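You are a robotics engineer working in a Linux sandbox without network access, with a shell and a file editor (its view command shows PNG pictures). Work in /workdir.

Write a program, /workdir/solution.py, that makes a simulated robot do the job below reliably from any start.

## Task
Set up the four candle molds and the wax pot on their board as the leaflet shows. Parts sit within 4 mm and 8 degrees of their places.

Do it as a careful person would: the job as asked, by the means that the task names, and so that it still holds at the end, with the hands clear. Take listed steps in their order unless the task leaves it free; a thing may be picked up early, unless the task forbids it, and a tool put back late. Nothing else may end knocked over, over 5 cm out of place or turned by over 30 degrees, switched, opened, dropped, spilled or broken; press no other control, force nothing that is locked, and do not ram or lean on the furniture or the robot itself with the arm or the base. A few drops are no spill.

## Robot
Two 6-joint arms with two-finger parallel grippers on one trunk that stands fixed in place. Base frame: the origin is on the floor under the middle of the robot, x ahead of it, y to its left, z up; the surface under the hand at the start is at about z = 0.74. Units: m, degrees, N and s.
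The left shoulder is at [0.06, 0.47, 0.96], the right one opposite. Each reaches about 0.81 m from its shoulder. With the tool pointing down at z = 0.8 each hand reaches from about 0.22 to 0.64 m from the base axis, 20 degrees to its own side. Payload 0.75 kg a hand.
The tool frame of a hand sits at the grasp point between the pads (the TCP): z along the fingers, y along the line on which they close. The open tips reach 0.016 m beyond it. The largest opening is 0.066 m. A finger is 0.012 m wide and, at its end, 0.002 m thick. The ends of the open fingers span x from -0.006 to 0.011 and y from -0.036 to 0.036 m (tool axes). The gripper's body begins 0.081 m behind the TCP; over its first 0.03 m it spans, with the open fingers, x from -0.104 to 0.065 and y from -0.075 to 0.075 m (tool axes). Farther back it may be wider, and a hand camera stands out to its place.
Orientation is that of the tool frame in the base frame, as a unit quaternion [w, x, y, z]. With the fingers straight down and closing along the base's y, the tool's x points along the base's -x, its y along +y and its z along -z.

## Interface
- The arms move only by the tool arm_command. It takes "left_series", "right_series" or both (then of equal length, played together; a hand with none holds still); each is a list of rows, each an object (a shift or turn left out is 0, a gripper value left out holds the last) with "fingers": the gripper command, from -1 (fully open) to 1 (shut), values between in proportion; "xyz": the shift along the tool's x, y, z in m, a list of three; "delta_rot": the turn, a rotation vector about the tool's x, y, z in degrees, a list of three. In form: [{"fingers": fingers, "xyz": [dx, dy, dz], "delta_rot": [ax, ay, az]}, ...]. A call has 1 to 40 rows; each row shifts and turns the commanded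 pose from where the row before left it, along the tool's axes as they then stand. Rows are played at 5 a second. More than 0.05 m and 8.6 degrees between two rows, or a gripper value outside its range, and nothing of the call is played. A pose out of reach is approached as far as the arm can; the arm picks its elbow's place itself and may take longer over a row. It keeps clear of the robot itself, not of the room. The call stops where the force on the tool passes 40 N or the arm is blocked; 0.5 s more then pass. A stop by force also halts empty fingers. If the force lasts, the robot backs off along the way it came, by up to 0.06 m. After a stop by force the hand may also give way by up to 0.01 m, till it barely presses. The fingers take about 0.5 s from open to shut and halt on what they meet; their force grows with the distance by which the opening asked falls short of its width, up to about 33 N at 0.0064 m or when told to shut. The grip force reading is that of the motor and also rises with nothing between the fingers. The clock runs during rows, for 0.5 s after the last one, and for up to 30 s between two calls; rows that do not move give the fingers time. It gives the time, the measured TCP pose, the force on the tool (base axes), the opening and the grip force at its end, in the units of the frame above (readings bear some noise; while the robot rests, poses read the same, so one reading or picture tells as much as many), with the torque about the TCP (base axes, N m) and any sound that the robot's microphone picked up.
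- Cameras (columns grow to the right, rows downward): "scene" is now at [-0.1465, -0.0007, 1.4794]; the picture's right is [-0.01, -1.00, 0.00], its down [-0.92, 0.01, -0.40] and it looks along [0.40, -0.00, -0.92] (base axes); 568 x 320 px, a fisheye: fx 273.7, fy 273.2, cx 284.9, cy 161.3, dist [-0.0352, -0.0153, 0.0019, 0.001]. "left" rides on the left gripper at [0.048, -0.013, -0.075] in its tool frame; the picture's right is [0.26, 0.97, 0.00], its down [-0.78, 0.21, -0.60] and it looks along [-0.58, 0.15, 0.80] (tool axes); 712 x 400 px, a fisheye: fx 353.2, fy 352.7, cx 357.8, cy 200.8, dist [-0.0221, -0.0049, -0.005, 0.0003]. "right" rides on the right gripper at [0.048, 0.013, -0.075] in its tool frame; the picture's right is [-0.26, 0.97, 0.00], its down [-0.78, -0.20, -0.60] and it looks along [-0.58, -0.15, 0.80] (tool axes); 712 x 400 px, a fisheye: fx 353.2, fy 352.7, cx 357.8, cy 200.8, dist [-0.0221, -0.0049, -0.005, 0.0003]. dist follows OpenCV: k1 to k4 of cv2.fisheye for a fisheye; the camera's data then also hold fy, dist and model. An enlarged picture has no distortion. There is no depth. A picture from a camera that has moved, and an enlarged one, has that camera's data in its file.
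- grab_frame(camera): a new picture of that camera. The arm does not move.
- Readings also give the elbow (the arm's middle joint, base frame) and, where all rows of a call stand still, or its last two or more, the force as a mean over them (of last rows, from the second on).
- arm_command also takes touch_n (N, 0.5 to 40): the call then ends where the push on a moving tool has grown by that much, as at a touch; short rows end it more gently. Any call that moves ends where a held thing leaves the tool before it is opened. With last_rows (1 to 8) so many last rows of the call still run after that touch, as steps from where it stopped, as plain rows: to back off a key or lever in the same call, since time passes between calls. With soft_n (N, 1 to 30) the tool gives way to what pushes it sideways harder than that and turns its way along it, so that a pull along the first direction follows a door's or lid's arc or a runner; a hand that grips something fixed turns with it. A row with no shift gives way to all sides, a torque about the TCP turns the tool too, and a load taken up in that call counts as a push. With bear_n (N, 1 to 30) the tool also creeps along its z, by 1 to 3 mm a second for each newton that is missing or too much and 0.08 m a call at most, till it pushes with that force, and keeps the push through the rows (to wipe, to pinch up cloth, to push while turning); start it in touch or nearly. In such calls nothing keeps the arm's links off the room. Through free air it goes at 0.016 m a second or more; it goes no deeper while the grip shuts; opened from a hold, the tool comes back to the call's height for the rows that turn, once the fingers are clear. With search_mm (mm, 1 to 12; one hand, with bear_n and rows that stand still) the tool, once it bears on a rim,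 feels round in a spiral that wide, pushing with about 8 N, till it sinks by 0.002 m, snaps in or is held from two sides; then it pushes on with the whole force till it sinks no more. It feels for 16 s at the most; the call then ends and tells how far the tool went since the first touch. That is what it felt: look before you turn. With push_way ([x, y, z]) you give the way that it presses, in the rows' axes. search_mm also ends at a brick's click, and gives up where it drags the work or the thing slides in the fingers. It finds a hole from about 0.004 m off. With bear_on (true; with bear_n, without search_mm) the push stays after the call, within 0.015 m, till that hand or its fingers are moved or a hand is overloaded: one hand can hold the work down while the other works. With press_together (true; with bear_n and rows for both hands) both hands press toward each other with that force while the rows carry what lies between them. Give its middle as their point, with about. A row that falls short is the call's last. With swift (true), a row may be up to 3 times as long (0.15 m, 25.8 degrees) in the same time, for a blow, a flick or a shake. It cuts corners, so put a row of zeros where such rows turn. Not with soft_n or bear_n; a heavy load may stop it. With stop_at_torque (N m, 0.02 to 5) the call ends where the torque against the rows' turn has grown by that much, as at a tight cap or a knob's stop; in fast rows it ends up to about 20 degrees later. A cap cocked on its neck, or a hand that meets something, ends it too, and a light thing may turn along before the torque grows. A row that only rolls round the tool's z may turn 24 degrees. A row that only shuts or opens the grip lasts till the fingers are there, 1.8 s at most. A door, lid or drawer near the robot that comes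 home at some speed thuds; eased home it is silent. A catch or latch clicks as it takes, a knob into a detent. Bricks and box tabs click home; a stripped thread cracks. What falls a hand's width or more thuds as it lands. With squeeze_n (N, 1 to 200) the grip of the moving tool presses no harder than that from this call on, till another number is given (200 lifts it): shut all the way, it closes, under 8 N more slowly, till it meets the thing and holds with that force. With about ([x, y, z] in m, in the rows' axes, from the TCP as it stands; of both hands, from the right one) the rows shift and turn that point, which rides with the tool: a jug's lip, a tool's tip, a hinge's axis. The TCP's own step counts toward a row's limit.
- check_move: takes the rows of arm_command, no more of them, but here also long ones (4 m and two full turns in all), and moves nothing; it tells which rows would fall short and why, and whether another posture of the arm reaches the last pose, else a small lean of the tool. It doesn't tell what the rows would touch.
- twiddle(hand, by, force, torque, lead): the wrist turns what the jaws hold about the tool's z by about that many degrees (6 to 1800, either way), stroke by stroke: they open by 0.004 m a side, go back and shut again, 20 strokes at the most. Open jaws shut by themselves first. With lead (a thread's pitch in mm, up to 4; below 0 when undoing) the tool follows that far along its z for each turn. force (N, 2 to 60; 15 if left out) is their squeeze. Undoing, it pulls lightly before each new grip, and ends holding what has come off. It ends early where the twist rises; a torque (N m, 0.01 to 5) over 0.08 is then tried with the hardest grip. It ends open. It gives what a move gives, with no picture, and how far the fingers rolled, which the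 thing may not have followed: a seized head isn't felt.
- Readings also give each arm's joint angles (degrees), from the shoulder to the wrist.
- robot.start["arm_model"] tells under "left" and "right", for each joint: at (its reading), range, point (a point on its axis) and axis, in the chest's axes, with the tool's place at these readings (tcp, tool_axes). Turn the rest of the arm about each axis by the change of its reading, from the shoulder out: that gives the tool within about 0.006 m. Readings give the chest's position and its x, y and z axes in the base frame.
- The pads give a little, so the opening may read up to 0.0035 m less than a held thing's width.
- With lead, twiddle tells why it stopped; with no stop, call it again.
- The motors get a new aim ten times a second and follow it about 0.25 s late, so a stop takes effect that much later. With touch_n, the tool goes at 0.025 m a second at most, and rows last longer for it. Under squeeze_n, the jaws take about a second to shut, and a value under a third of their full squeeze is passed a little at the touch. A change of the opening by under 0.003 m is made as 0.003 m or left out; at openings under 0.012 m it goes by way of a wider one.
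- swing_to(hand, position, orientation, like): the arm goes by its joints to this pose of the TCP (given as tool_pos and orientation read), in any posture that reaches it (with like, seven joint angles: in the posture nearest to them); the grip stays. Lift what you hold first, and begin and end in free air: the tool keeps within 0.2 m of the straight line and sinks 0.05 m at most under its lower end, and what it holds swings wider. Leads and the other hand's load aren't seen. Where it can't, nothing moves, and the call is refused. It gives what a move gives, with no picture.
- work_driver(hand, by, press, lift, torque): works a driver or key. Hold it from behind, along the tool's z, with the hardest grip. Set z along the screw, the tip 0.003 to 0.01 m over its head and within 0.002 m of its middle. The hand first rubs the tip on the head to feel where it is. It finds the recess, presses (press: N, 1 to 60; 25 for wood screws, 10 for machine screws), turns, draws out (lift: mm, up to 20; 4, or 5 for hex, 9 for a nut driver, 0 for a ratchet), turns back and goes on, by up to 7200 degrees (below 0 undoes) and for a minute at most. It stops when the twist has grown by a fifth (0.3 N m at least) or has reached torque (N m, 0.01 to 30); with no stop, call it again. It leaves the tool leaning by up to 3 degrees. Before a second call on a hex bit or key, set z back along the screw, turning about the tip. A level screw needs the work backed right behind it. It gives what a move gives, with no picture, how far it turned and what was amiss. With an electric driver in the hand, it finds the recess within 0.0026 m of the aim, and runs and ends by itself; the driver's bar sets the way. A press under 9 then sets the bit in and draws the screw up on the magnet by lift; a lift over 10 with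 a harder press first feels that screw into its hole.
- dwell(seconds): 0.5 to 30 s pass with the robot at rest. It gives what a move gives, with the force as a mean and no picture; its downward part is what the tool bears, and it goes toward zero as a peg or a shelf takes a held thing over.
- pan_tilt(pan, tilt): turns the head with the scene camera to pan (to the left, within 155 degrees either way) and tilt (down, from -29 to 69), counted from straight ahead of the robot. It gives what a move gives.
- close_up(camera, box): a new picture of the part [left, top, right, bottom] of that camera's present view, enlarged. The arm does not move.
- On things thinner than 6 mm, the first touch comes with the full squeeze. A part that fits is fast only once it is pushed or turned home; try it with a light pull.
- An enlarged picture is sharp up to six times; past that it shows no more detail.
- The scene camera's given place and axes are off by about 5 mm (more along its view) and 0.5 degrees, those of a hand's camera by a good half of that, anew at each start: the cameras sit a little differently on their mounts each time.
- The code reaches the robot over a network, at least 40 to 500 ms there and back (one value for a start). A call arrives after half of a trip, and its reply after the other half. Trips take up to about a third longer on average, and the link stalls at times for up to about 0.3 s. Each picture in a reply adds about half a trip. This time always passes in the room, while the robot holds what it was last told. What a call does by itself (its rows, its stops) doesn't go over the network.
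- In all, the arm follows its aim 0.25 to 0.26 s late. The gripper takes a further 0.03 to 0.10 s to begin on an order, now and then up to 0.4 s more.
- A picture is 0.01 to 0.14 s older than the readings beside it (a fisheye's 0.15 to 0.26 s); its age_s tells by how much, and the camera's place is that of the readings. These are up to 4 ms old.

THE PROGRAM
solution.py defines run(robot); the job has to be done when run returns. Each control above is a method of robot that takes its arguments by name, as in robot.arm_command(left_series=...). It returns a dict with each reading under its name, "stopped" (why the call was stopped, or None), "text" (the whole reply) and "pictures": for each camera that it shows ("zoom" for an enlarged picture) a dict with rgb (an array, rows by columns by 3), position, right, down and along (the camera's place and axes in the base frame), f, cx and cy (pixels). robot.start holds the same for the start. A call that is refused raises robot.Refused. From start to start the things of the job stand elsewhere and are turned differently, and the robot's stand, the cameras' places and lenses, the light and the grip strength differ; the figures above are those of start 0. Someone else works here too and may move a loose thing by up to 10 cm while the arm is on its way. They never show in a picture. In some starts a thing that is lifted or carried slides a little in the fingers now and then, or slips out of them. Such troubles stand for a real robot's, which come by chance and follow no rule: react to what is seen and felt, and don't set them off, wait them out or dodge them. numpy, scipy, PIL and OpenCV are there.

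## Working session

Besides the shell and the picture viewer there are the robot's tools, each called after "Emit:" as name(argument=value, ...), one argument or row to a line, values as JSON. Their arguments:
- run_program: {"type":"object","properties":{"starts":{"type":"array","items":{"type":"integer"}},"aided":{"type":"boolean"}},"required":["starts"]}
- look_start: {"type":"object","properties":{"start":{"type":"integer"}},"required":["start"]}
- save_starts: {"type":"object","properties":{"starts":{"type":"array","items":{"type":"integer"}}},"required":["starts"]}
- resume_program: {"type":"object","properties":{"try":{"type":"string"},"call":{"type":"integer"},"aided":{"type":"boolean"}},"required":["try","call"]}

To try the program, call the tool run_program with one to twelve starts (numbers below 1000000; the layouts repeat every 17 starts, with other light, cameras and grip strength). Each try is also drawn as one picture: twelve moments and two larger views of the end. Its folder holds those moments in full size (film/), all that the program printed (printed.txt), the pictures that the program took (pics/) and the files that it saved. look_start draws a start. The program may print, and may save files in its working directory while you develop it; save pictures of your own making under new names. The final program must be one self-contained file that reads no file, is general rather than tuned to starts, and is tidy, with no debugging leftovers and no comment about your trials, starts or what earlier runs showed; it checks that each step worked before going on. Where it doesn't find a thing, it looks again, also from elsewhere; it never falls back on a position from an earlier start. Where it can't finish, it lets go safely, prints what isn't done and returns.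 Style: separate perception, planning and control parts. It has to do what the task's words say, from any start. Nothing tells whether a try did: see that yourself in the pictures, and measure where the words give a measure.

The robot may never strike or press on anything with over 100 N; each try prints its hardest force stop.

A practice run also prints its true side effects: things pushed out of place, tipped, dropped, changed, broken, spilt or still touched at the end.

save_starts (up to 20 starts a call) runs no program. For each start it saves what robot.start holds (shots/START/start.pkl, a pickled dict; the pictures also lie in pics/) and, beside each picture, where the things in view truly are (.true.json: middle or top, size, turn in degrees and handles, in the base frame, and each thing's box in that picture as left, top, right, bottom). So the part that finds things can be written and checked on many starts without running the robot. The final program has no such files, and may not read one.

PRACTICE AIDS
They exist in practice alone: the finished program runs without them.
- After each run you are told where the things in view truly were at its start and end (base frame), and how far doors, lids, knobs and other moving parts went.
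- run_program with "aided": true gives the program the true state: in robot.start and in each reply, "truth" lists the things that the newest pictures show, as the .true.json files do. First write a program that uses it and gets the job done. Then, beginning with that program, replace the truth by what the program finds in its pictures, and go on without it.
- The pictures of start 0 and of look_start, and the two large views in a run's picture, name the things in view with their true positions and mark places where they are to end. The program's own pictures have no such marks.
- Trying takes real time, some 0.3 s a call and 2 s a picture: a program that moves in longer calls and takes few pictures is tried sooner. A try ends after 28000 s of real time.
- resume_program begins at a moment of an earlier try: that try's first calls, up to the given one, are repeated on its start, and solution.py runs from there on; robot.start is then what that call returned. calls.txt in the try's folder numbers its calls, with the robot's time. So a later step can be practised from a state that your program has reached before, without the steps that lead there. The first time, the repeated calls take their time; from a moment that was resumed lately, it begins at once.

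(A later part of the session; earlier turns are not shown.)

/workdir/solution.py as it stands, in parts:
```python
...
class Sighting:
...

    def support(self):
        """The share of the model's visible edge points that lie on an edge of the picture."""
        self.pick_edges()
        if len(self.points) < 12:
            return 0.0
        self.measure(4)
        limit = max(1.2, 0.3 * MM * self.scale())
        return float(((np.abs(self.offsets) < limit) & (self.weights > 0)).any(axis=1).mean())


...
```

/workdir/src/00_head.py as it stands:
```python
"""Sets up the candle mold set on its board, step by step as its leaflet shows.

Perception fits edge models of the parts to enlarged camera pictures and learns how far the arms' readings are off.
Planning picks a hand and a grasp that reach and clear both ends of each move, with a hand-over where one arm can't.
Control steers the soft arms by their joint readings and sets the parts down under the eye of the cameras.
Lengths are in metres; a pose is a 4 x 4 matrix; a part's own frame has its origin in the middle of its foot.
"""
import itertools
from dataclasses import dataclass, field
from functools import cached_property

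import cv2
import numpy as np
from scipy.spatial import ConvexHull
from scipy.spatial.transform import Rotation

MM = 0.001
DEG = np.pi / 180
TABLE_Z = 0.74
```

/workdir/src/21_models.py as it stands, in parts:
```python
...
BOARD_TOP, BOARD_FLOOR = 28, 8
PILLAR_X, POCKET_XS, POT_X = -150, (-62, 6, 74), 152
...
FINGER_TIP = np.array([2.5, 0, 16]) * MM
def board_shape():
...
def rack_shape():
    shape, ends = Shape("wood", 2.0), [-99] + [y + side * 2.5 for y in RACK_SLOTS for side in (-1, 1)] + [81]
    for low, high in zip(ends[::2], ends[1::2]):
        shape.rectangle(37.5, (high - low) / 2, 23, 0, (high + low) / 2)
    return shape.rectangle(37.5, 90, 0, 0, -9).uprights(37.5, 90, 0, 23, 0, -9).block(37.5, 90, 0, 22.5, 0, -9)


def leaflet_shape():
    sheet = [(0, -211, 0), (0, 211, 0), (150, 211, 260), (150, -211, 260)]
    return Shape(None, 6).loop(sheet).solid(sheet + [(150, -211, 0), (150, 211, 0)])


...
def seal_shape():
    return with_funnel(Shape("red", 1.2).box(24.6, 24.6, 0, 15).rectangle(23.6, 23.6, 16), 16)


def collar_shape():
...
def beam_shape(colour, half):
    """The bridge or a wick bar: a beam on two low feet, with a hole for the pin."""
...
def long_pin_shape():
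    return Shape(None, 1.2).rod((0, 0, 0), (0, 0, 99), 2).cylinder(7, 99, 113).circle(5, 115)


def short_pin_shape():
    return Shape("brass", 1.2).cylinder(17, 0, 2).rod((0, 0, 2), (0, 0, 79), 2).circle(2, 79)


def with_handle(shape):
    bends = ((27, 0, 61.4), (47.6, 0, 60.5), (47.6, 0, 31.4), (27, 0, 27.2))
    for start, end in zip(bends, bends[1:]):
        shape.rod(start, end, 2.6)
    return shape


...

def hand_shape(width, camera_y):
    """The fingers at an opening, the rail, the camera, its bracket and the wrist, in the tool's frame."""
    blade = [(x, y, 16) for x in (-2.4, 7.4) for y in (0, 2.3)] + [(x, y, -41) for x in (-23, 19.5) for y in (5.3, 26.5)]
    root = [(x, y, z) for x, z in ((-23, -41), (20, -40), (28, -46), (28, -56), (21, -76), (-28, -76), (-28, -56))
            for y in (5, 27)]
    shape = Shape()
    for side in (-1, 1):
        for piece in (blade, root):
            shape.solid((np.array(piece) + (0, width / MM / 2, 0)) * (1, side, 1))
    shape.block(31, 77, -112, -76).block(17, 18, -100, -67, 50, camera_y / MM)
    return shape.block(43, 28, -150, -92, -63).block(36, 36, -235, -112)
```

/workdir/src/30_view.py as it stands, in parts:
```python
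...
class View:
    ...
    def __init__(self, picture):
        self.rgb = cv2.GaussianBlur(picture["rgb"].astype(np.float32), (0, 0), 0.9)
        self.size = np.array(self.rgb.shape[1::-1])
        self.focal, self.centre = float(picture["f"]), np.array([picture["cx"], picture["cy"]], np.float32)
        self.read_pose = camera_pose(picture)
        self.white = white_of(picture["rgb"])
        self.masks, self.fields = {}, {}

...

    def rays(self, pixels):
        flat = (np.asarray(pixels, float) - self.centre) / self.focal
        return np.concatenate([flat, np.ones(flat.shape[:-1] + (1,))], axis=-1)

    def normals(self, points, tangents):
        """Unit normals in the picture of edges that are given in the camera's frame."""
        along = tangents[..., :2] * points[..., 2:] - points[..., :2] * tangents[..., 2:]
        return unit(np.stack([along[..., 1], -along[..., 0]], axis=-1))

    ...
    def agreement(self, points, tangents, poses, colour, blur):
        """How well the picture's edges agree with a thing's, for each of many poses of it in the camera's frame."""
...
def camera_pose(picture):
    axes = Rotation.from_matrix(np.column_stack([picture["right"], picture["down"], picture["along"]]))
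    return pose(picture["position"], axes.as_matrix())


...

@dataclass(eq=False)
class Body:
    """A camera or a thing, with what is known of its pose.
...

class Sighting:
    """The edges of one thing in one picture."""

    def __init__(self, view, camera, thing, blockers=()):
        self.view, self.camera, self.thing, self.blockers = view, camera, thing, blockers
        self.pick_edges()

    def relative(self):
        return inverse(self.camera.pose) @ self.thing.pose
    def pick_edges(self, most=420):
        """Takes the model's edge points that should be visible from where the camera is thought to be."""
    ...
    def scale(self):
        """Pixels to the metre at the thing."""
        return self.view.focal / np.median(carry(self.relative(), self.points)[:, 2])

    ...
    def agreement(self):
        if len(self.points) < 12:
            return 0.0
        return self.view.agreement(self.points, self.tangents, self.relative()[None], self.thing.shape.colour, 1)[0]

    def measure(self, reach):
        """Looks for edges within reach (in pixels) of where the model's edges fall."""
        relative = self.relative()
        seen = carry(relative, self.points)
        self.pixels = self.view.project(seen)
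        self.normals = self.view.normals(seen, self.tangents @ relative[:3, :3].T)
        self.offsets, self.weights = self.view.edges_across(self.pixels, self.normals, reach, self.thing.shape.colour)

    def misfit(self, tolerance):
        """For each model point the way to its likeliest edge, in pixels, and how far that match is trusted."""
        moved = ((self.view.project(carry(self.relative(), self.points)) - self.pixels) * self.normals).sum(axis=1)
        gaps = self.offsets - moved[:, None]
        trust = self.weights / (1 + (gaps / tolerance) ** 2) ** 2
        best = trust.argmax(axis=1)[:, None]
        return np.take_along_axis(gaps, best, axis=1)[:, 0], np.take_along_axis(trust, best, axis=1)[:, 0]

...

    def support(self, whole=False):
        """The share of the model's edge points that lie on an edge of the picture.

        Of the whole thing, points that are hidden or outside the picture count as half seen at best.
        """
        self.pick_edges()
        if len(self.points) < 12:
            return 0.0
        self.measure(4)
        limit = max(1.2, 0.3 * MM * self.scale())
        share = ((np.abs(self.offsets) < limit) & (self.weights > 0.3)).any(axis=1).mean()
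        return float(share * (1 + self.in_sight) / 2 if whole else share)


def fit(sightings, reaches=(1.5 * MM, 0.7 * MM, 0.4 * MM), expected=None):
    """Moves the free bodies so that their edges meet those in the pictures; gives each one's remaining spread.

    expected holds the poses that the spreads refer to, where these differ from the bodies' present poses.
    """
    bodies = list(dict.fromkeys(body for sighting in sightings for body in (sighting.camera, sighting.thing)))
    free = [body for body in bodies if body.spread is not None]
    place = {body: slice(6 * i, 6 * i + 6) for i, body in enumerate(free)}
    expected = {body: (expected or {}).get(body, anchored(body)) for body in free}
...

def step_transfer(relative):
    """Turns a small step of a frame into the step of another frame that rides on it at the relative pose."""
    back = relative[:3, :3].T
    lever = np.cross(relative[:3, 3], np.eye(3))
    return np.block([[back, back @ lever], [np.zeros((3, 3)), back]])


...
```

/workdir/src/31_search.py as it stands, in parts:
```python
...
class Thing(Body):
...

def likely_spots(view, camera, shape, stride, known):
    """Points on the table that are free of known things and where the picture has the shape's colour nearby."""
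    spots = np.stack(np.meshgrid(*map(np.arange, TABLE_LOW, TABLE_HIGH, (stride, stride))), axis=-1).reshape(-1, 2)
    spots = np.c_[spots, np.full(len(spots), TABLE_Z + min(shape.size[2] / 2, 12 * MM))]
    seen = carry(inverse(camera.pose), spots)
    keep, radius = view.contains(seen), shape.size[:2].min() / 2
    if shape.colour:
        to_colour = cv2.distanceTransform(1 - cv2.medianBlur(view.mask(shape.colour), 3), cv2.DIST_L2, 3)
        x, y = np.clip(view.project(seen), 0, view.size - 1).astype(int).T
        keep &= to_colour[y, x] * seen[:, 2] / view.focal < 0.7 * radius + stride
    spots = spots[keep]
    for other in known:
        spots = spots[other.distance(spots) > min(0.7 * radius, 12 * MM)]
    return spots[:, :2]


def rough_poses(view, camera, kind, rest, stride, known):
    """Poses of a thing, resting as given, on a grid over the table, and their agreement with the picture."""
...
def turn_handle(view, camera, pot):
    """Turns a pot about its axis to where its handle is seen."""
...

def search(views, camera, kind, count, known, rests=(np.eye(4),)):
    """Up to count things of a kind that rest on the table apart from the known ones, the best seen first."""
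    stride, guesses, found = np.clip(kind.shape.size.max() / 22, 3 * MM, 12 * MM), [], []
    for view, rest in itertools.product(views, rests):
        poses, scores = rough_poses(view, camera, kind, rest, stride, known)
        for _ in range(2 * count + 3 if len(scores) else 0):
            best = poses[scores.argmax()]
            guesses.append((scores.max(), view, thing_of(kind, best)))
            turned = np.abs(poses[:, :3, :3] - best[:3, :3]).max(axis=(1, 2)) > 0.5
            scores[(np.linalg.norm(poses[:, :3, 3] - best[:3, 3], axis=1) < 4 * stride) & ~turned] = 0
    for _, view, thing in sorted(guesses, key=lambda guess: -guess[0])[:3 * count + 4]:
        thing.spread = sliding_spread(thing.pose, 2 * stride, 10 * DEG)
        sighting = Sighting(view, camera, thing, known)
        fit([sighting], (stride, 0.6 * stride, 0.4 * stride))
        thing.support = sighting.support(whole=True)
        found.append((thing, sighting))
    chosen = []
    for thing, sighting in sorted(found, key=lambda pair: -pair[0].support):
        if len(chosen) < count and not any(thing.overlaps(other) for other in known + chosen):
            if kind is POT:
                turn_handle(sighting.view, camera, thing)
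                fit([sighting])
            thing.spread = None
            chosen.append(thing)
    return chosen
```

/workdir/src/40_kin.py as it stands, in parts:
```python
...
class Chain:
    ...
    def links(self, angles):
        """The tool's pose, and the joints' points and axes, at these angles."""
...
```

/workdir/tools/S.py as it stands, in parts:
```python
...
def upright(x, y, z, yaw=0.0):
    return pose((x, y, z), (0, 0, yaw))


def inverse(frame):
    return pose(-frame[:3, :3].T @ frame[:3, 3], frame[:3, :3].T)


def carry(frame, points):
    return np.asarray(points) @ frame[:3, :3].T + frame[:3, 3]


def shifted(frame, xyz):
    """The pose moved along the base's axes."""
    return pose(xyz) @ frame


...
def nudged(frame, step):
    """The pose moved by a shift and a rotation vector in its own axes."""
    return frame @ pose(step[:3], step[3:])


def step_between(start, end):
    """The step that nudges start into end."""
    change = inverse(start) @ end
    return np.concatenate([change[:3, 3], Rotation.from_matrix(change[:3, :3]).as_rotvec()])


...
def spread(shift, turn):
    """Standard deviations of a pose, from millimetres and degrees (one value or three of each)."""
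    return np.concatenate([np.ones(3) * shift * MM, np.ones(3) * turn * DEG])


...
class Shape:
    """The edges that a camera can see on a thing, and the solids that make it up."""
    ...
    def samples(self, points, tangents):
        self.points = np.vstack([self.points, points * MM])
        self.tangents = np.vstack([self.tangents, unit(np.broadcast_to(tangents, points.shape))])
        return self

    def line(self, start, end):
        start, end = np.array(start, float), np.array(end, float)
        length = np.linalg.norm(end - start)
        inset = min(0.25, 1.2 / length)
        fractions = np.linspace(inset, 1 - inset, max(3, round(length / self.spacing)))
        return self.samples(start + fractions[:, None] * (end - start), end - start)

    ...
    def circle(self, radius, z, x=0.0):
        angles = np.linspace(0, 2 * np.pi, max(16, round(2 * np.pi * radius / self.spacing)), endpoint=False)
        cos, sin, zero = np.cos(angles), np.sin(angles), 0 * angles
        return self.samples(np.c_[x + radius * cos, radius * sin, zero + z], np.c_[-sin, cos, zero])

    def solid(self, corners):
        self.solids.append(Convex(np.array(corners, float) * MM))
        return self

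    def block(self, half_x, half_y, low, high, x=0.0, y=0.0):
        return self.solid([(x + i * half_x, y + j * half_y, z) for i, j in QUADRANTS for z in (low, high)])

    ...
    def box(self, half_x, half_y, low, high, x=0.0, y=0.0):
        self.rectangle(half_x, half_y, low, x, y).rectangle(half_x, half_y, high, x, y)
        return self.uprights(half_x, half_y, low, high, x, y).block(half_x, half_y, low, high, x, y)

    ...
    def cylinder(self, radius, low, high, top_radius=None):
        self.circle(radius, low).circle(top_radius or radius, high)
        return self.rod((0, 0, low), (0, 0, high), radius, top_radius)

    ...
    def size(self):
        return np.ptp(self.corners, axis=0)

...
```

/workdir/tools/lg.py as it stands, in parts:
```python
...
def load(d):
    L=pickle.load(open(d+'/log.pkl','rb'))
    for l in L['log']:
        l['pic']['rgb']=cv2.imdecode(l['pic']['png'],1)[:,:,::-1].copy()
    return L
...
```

View /workdir/view/a.png

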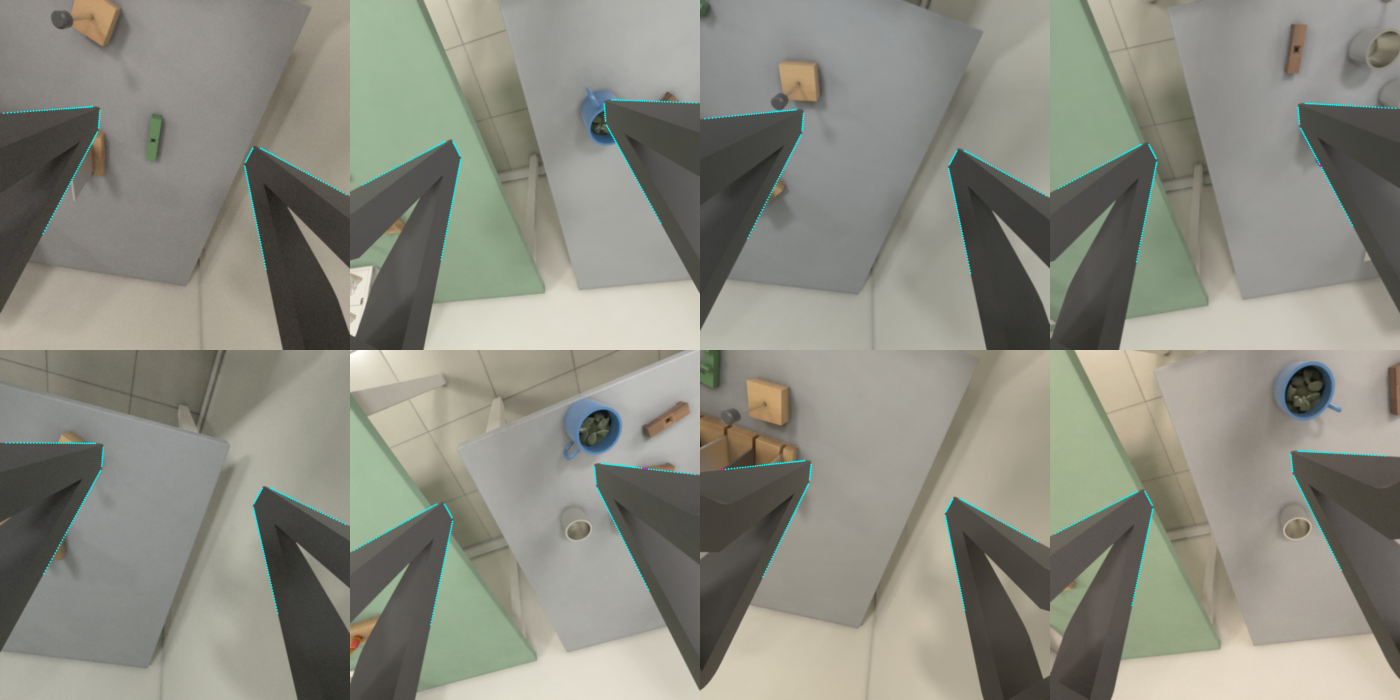

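```bash
cd /workdir; python3 - <<'E'
s=open('src/30_view.py').read()
a=s.index('@dataclass(eq=False)\nclass Body'); b=s.index('class Sighting')
s=s[:a]+'''class Lens:
    """The fisheye of one camera, for choosing the part of its view to enlarge."""

    def __init__(self, picture):
        self.matrix = np.array([[picture["f"], 0, picture["cx"]], [0, picture["fy"], picture["cy"]], [0, 0, 1]], float)
        self.distortion, self.size = np.array(picture["dist"], float), np.array(picture["rgb"].shape[1::-1])

    def project(self, points):
        flat = points[:, :2] / np.maximum(points[:, 2:], 0.01)
        return cv2.fisheye.distortPoints(flat[None], self.matrix, self.distortion)[0]

    def contains(self, points):
        pixels = self.project(points)
        return ((pixels > 5) & (pixels < self.size - 5)).all(axis=1)

    def box_round(self, points, margin):
        """A square within the picture round points in the camera's frame, with a margin in pixels."""
        pixels = np.clip(self.project(points), 0, self.size)
        side = int(np.clip(np.ptp(pixels, axis=0).max() + 2 * margin, self.size[0] / 5, self.size[1]))
        left, top = np.clip((pixels.min(axis=0) + pixels.max(axis=0) - side) / 2, 0, self.size - side).astype(int)
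        return [int(left), int(top), int(left) + side, int(top) + side]


@dataclass(eq=False)
class Body:
    """A camera or a thing."""
    pose: np.ndarray
    shape: Shape = None


class Rider:
    """Something that keeps its place on another body."""

    def __init__(self, carrier, place, shape):
        self.carrier, self.place, self.shape = carrier, place, shape

    @property
    def pose(self):
        return self.carrier.pose @ self.place


class Doubt:
    """How far a body may be from its present pose: standard deviations along and about the axes of a pivot."""

    def __init__(self, body, pivot, deviations):
        self.hinge, self.pivot, self.deviations = inverse(body.pose) @ pivot, pivot, deviations

    def rows(self, body):
        """Weighted equations that draw the body back to where it was."""
        return (step_transfer(self.hinge) / self.deviations[:, None],
                step_between(body.pose @ self.hinge, self.pivot) / self.deviations)


def sliding(thing, shift, turn, tilt=0.05):
    """The doubt about a thing that may have slid by millimetres, and turned or tilted by degrees, where it stands."""
    return Doubt(thing, pose(thing.pose[:3, 3]), spread((shift, shift, 0.2), (tilt, tilt, turn)))


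'''+s[b:]
a=s.index('def fit('); b=s.index('def step_transfer')
s=s[:a]+'''def fit(sightings, doubts, reaches=(1.5 * MM, 0.7 * MM, 0.4 * MM)):
    """Moves the doubted bodies so that the models' edges meet those in the pictures; gives each one's covariance."""
    place = {body: slice(6 * i, 6 * i + 6) for i, body in enumerate(doubts)}
    for reach in reaches:
        for sighting in sightings:
            sighting.pick_edges()
        pixels = {sighting: max(1.5, reach * sighting.scale()) for sighting in sightings if len(sighting.points) >= 6}
        for sighting in pixels:
            sighting.measure(int(1.5 * pixels[sighting]) + 2)
        for tightness in (1.0, 0.8, 0.65, 0.5):
            rows, gaps = [], []
            for body, doubt in doubts.items():
                rows.append(np.zeros((6, 6 * len(doubts))))
                rows[-1][:, place[body]], gap = doubt.rows(body)
                gaps.append(gap)
            for sighting in pixels:
                gap, trust = sighting.misfit(max(1.0, tightness * pixels[sighting]))
                weight = np.sqrt(trust) / max(1.5, 0.4 * MM * sighting.scale())
                rows.append(np.zeros((len(gap), 6 * len(doubts))))
                gaps.append(gap * weight)
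                for body, slope in zip((sighting.camera, sighting.thing), sighting.slopes()):
                    if body in place:
                        rows[-1][:, place[body]] = slope * weight[:, None]
            rows = np.vstack(rows)
            covariance = np.linalg.inv(rows.T @ rows)
            step = covariance @ rows.T @ np.concatenate(gaps)
            for body in doubts:
                body.pose = nudged(body.pose, step[place[body]])
    return {body: covariance[place[body], place[body]] for body in doubts}


'''+s[b:]
s=s.replace('''    def support(self, whole=False):
        """The share of the model's edge points that lie on an edge of the picture.

        Of the whole thing, points that are hidden or outside the picture count as half seen at best.
        """
''','''    def support(self):
        """The share of the model's visible edge points that lie on an edge of the picture."""
''')
s=s.replace('''        share = ((np.abs(self.offsets) < limit) & (self.weights > 0.3)).any(axis=1).mean()
        return float(share * (1 + self.in_sight) / 2 if whole else share)
''','''        return float(((np.abs(self.offsets) < limit) & (self.weights > 0.3)).any(axis=1).mean())

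    def merit(self):
        """How surely the thing is there, from 0 to 1. It counts against it where it is hidden."""
        return (self.support() + self.agreement()) / 2 * (1 + self.in_sight) / 2
''')
s=s.replace('''        self.read_pose = camera_pose(picture)
''','''        self.read_pose = camera_pose(picture)
''')
a=s.index('    def rays('); b=s.index('    def normals(')
s=s[:a]+s[b:]
open('src/30_view.py','w').write(s)

s=open('src/31_search.py').read()
a=s.index('@dataclass'); b=s.index('def likely_spots')
s=s[:a]+'''class Thing:
    def __init__(self, kind, where):
        self.kind, self.shape, self.pose = kind, kind.shape, where

    def middle(self):
        return carry(self.pose, self.shape.middle)

    def corners(self):
        return carry(self.pose, self.shape.corners)

    def skin(self):
        return carry(self.pose, self.shape.skin)

    def distance(self, points):
        return self.shape.distance(carry(inverse(self.pose), points))

    def overlaps(self, other):
        return np.linalg.norm(self.middle() - other.middle()) < 24 * MM or other.distance(self.skin()).min() < -1.5 * MM


'''+s[b:]
a=s.index('def search(')
s=s[:a]+'''def search(views, camera, kind, count, known, rests=(np.eye(4),)):
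    """Up to count things of a kind that rest on the table apart from the known ones, each with its merit."""
    stride, guesses, found = np.clip(kind.shape.size.max() / 22, 3 * MM, 12 * MM), [], []
    for view, rest in itertools.product(views, rests):
        poses, scores = rough_poses(view, camera, kind, rest, stride, known)
        for _ in range(2 * count + 3 if len(scores) else 0):
            best = poses[scores.argmax()]
            guesses.append((scores.max(), view, Thing(kind, best)))
            turned = np.abs(poses[:, :3, :3] - best[:3, :3]).max(axis=(1, 2)) > 0.5
            scores[(np.linalg.norm(poses[:, :3, 3] - best[:3, 3], axis=1) < 4 * stride) & ~turned] = 0
    for _, view, thing in sorted(guesses, key=lambda guess: -guess[0])[:3 * count + 4]:
        sighting = Sighting(view, camera, thing, known)
        fit([sighting], {thing: sliding(thing, 2 * stride / MM, 10)}, (stride, 0.6 * stride, 0.4 * stride))
        found.append((sighting.merit(), sighting))
    chosen = {}
    for merit, sighting in sorted(found, key=lambda pair: -pair[0]):
        thing = sighting.thing
        if len(chosen) < count and not any(thing.overlaps(other) for other in [*known, *chosen]):
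            if kind is POT:
                turn_handle(sighting.view, camera, thing)
                fit([sighting], {thing: sliding(thing, 1, 5)})
            chosen[thing] = merit
    return chosen
'''
open('src/31_search.py','w').write(s)

s=open('src/21_models.py').read()
a=s.index('def hand_shape')
s=s[:a]+'''def fingers_shape(width):
    blade = [(x, y, 16) for x in (-2.4, 7.4) for y in (0, 2.3)] + [(x, y, -41) for x in (-23, 19.5) for y in (5.3, 26.5)]
    root = [(x, y, z) for x, z in ((-23, -41), (20, -40), (28, -46), (28, -56), (21, -76), (-28, -76), (-28, -56))
            for y in (5, 27)]
    shape = Shape()
    for side, piece in itertools.product((-1, 1), (blade, root)):
        shape.solid((np.array(piece) + (0, width / MM / 2, 0)) * (1, side, 1))
    return shape


@lru_cache(maxsize=None)
def hand_shape(width):
    """The fingers at an opening, and with a little to spare the rail, the camera, the motor and the wrist."""
    shape = fingers_shape(width).block(35, 81, -116, -72).block(21, 34, -104, -62, 50)
    return shape.block(47, 32, -154, -87, -63).block(40, 40, -239, -112)
'''
open('src/21_models.py','w').write(s)
s=open('src/00_head.py').read()
s=s.replace("import cached_property","import cached_property, lru_cache")
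open('src/00_head.py','w').write(s)
E
cat > src/22_kinds.py <<'E'
DOWN = pose(turn=np.diag([-1.0, 1.0, -1.0]))
WIDEST = 66 * MM


@dataclass(eq=False)
class Grip:
    """A way to hold a part: the tool's pose in the part's frame, the width held and the opening to come and go with."""
    tool: np.ndarray
    width: float
    opening: float
    cost: float


def grips(centre, width, across=0, tilts=range(-45, 46, 5), slants=(0,), cost=0.0):
    """Grips with the fingertips on both sides of a centre, closing along the part's y turned by across degrees.

    The hand is tilted about the line on which it closes, and perhaps slanted a little out of that line.
    """
    opening = min(WIDEST, (width + 14) * MM)
    return [Grip(pose(np.array(centre) * MM, (0, 0, (across + flip) * DEG)) @ DOWN @ pose(turn=(slant * DEG, 0, 0))
                 @ pose(turn=(0, tilt * DEG, 0)) @ pose(-FINGER_TIP), width * MM, opening, cost + (slant / 4) ** 2)
            for flip, tilt, slant in itertools.product((0, 180), tilts, slants)]


@dataclass(eq=False)
class Kind:
    """A kind of thing. It looks the same so many times in a turn as it has folds; a round one has none."""
    name: str
    shape: Shape
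    folds: int
    grips: list = ()
    stands: bool = True

    def alike(self, where):
        """The poses in which the thing looks as it does in this one."""
        count = self.folds or 24
        return np.array([where @ pose(turn=(0, 0, 2 * np.pi * i / count)) for i in range(count)])


def panel(name, width):
    by_faces = grips((0, 0, 87), 4) + grips((16, 0, 62), 4, tilts=range(-70, 71, 10), cost=3)
    return Kind(name, Shape().box(width / 2, 2, 0, 100), 2, by_faces + grips((0, 0, 90), width, 90, cost=2), False)


BOARD = Kind("board", board_shape(), 1)
RACK = Kind("rack", rack_shape(), 1)
BLOCK = Kind("pin block", Shape("wood").box(22, 22, 0, 30), 4)
LEAFLET = Kind("leaflet", leaflet_shape(), 1)
SEAL = Kind("floor seal", seal_shape(), 4, grips((0, 0, 8), 49.2))
WIDE_PANEL, NARROW_PANEL = panel("wide panel", 59), panel("narrow panel", 49)
COLLAR = Kind("collar", collar_shape(), 4, grips((29.5, 0, 18.5), 25, tilts=range(-35, 36, 5)))
BRIDGE = Kind("bridge", beam_shape("green", 40), 2, grips((0, 0, 11), 16, slants=(0, -6, 6, -11, 11)))
LONG_PIN = Kind("long wick pin", long_pin_shape(), 0,
                grips((0, 0, 106), 14) + grips((0, 0, 86), 4, tilts=range(-80, 81, 10), cost=3), False)
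MOLD = Kind("votive mold", Shape().cylinder(20.6, 0.5, 50, 23).circle(20.1, 50), 0, grips((0, 0, 38), 45))
SHORT_PIN = Kind("short wick pin", short_pin_shape(), 0, grips((0, 0, 68), 4))
BAR = Kind("wick bar", beam_shape("brown", 29), 2, grips((0, 0, 11), 16) + grips((0, 0, 11), 58, 90, cost=2))
POT = Kind("wax pot", with_handle(Shape("blue").cylinder(27.4, 1.3, 70).circle(24.3, 70)), 1,
           grips((0, 0, 54), 54.8) + grips((0, 0, 54), 54.8, 30, cost=0.5) + grips((0, 0, 54), 54.8, -30, cost=0.5))
HANDLE, POT_BODY = with_handle(Shape("blue", 1.0)), Shape().cylinder(27.4, 0, 70)


@dataclass(eq=False)
class Place:
    """Where a part belongs in the board's frame.

    The gates are the heights above that seat at which it enters something on its way down, each with the places
    of the parts that it has to fit there.
    """
    kind: Kind
    seat: np.ndarray
    gates: dict


def leaflet_steps():
    """The places of all parts, in the leaflet's order."""
    def add(kind, x, y, z, yaw, gates):
        places.append(Place(kind, upright(x * MM, y * MM, z * MM, yaw * DEG), {h * MM: on for h, on in gates.items()}))
        return places[-1]

    places = []
    seal = add(SEAL, PILLAR_X, 0, BOARD_TOP, 0, {6: []})
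    wide = [add(WIDE_PANEL, PILLAR_X, y, BOARD_FLOOR, 0, {36: [seal], 20: []}) for y in (27.3, -27.3)]
    narrow = [add(NARROW_PANEL, PILLAR_X + x, 0, BOARD_FLOOR, 90, {100: wide, 20: []}) for x in (27.3, -27.3)]
    collar = add(COLLAR, PILLAR_X, 0, 98, 0, {10: wide + narrow})
    bridge = add(BRIDGE, PILLAR_X, 0, 108, 0, {13: [collar]})
    add(LONG_PIN, PILLAR_X, 0, 34, 0, {92: [bridge], 10: []})
    molds = [add(MOLD, x, 0, BOARD_FLOOR, 0, {20: []}) for x in POCKET_XS]
    pins = [add(SHORT_PIN, x, 0, 10, 0, {48: [mold]}) for x, mold in zip(POCKET_XS, molds)]
    for x, mold, pin in zip(POCKET_XS, molds, pins):
        add(BAR, x, 0, 54, 90, {32: [pin], 4: [mold]})
    add(POT, POT_X, 0, BOARD_FLOOR, 0, {20: []})
    return places
E
cat >> src/40_kin.py <<'E'

    def weight_torques(self, angles):
        """The torque of the arm's own weight about each joint."""
        tool, points, axes = self.links(angles)
        ends = np.vstack([points[1:], tool[:3, 3]])
        centres = ends[:-1] + np.array([0.75, 0.5, 0.5, 0.4, 0.0])[:, None] * np.diff(ends, axis=0)
        centres[-1] = carry(tool, (-0.005, 0, -0.115))
        forces = np.outer((0.8, 0.32, 0.41, 0.12, 0.6), (0, 0, -9.81))
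        return np.array([axes[i] @ np.cross(centres - points[i], forces)[max(0, i - 1):].sum(axis=0) for i in range(6)])


class Calibration:
    """Where a hand truly is at given joint readings, as learned from pictures.

    The readings are taken to be off by a shift of the base, an offset of each joint and a small step of the tool.
    """
    DEVIATIONS = np.r_[[8 * MM] * 3, [2 * DEG] * 6, spread(0.7, 0.3)]
    UNEXPLAINED = np.diag(spread(0.5, 0.12) ** 2)

    def __init__(self, chain):
        self.chain, self.errors, self.samples = chain, np.zeros(15), []
        self.covariance = np.diag(self.DEVIATIONS ** 2)

    def forward(self, angles):
        return shifted(nudged(self.chain.forward(angles + self.errors[3:9]), self.errors[9:]), self.errors[:3])

    def solve(self, tools):
        step = inverse(nudged(np.eye(4), self.errors[9:]))
        return self.chain.solve(pose(-self.errors[:3]) @ tools @ step) - self.errors[3:9]

    def slopes(self, angles):
        """How the tool steps with each of the errors."""
        tool, jacobian = self.chain.jacobian(angles + self.errors[3:9])
        into_tool = np.kron(np.eye(2), tool[:3, :3].T)
        return np.c_[into_tool[:, :3], into_tool @ jacobian, np.eye(6)]

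    def deviations(self, angles):
        """How far the tool may be from where it is reckoned to be."""
        slopes = self.slopes(angles)
        return np.sqrt(np.diag(slopes @ self.covariance @ slopes.T + self.UNEXPLAINED))

    def learn(self, angles, seen, covariance):
        """Takes in that the tool was seen at a pose while its joints read these angles."""
        self.samples.append((angles, seen, np.linalg.inv(covariance + self.UNEXPLAINED)))
        for _ in range(3):
            known, pull = np.diag(self.DEVIATIONS ** -2.0), -self.errors * self.DEVIATIONS ** -2.0
            for angles, seen, weight in self.samples:
                slopes = self.slopes(angles)
                known = known + slopes.T @ weight @ slopes
                pull = pull + slopes.T @ weight @ step_between(self.forward(angles), seen)
            self.covariance = np.linalg.inv(known)
            self.errors = self.errors + self.covariance @ pull
E
python3 - <<'E'
import pickle,numpy as np
for s in range(17):
    S=pickle.load(open(f'/workdir/shots/{s}/start.pkl','rb'))
    print(s,S['left_tool_pos'],S['left_joint angles'],S['right_tool_pos'],S['right_joint angles'])
print(S['pictures']['left'].keys())
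E
```

```text
0 [0.3577, 0.2688, 1.0374] [34.1, 0.7, 0.0, 93.6, 0.0, 86.6, 33.9] [0.3487, -0.0466, 0.9642] [55.7, 33.8, 0.0, 58.6, 0.2, 88.7, 55.4]
1 [0.3669, 0.1996, 1.0176] [41.4, 10.6, 0.0, 84.5, 0.0, 85.8, 41.2] [0.3153, -0.1592, 1.0782] [50.6, 9.1, 0.0, 74.9, 0.0, 96.8, 50.3]
2 [0.4154, 0.352, 1.0011] [18.4, 4.3, 0.0, 96.1, 0.0, 80.4, 18.2] [0.3516, -0.0286, 1.0081] [56.5, 39.8, 0.0, 39.4, 0.0, 101.8, 56.3]
3 [0.3436, 0.2363, 1.0575] [39.5, 2.1, 0.0, 88.0, 0.0, 90.7, 39.3] [0.3461, -0.0639, 0.9648] [54.8, 29.8, 0.0, 65.2, 0.2, 85.9, 54.4]
4 [0.3912, 0.2788, 1.0029] [30.0, 5.8, 0.0, 93.8, 0.0, 81.3, 29.9] [0.3353, -0.1082, 1.0078] [52.7, 20.0, 0.0, 72.7, 0.0, 88.3, 52.4]
5 [0.3772, 0.177, 0.9872] [42.7, 15.7, 0.0, 83.1, 0.1, 82.2, 42.4] [0.3341, -0.1124, 1.0499] [52.5, 19.2, 0.0, 65.9, 0.1, 95.9, 52.2]
6 [0.3316, 0.3497, 1.0109] [23.9, -10.3, 0.0, 110.9, 0.0, 80.2, 23.8] [0.352, -0.0128, 0.9638] [57.5, 42.6, 0.0, 43.0, -0.1, 95.5, 57.2]
7 [0.3218, 0.1444, 1.0378] [51.2, 12.0, 0.0, 78.6, 0.1, 90.2, 50.9] [0.3249, -0.1366, 1.0577] [51.5, 13.8, 0.0, 72.3, 0.2, 94.8, 51.2]
8 [0.4517, 0.3733, 1.0449] [13.9, 9.2, 0.0, 81.2, 0.0, 90.5, 13.8] [0.2785, -0.0741, 1.0665] [61.1, 19.9, 0.0, 61.6, 0.0, 99.3, 60.8]
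9 [0.3314, 0.1218, 1.0119] [52.1, 17.2, 0.0, 76.2, 0.0, 87.7, 51.9] [0.3235, -0.1399, 0.991] [51.4, 13.7, 0.0, 85.3, 0.0, 81.9, 51.2]
10 [0.2966, 0.1926, 1.0895] [49.5, 1.8, 0.0, 82.2, 0.0, 96.8, 49.3] [0.3451, -0.0676, 0.9649] [54.7, 29.1, 0.0, 66.4, 0.1, 85.5, 54.3]
11 [0.3216, 0.1465, 1.0533] [51.1, 11.8, 0.0, 76.0, 0.0, 93.2, 50.8] [0.3365, -0.1055, 1.0272] [52.8, 20.4, 0.0, 68.3, 0.1, 92.1, 52.8]
12 [0.3189, 0.1517, 1.0248] [50.8, 10.6, 0.0, 83.1, 0.1, 87.2, 50.5] [0.3249, -0.1368, 1.0137] [51.6, 13.9, 0.0, 80.6, -0.1, 86.5, 51.3]
13 [0.2644, 0.1177, 1.0675] [59.8, 10.1, 0.0, 75.7, 0.1, 95.0, 59.7] [0.2737, -0.0918, 1.0863] [60.5, 16.5, 0.0, 62.9, 0.0, 101.5, 60.2]
14 [0.3212, 0.1474, 1.0015] [51.0, 12.1, 0.0, 85.5, 0.0, 83.3, 50.8] [0.3425, -0.082, 1.0043] [54.0, 25.6, 0.0, 64.6, 0.0, 90.8, 53.7]
15 [0.4021, 0.3027, 1.0795] [26.1, 4.8, 0.0, 80.4, -0.1, 95.6, 26.1] [0.3465, -0.062, 0.9644] [54.9, 30.4, 0.0, 64.3, 0.0, 86.4, 54.7]
16 [0.3289, 0.1284, 1.0214] [51.8, 15.6, 0.0, 76.7, 0.0, 88.6, 51.5] [0.316, -0.157, 1.0804] [50.7, 9.7, 0.0, 73.7, -0.1, 97.4, 50.4]
dict_keys(['position', 'right', 'down', 'along', 'f', 'cx', 'cy', 'fy', 'dist', 'model', 'age_s', 'rgb'])
```

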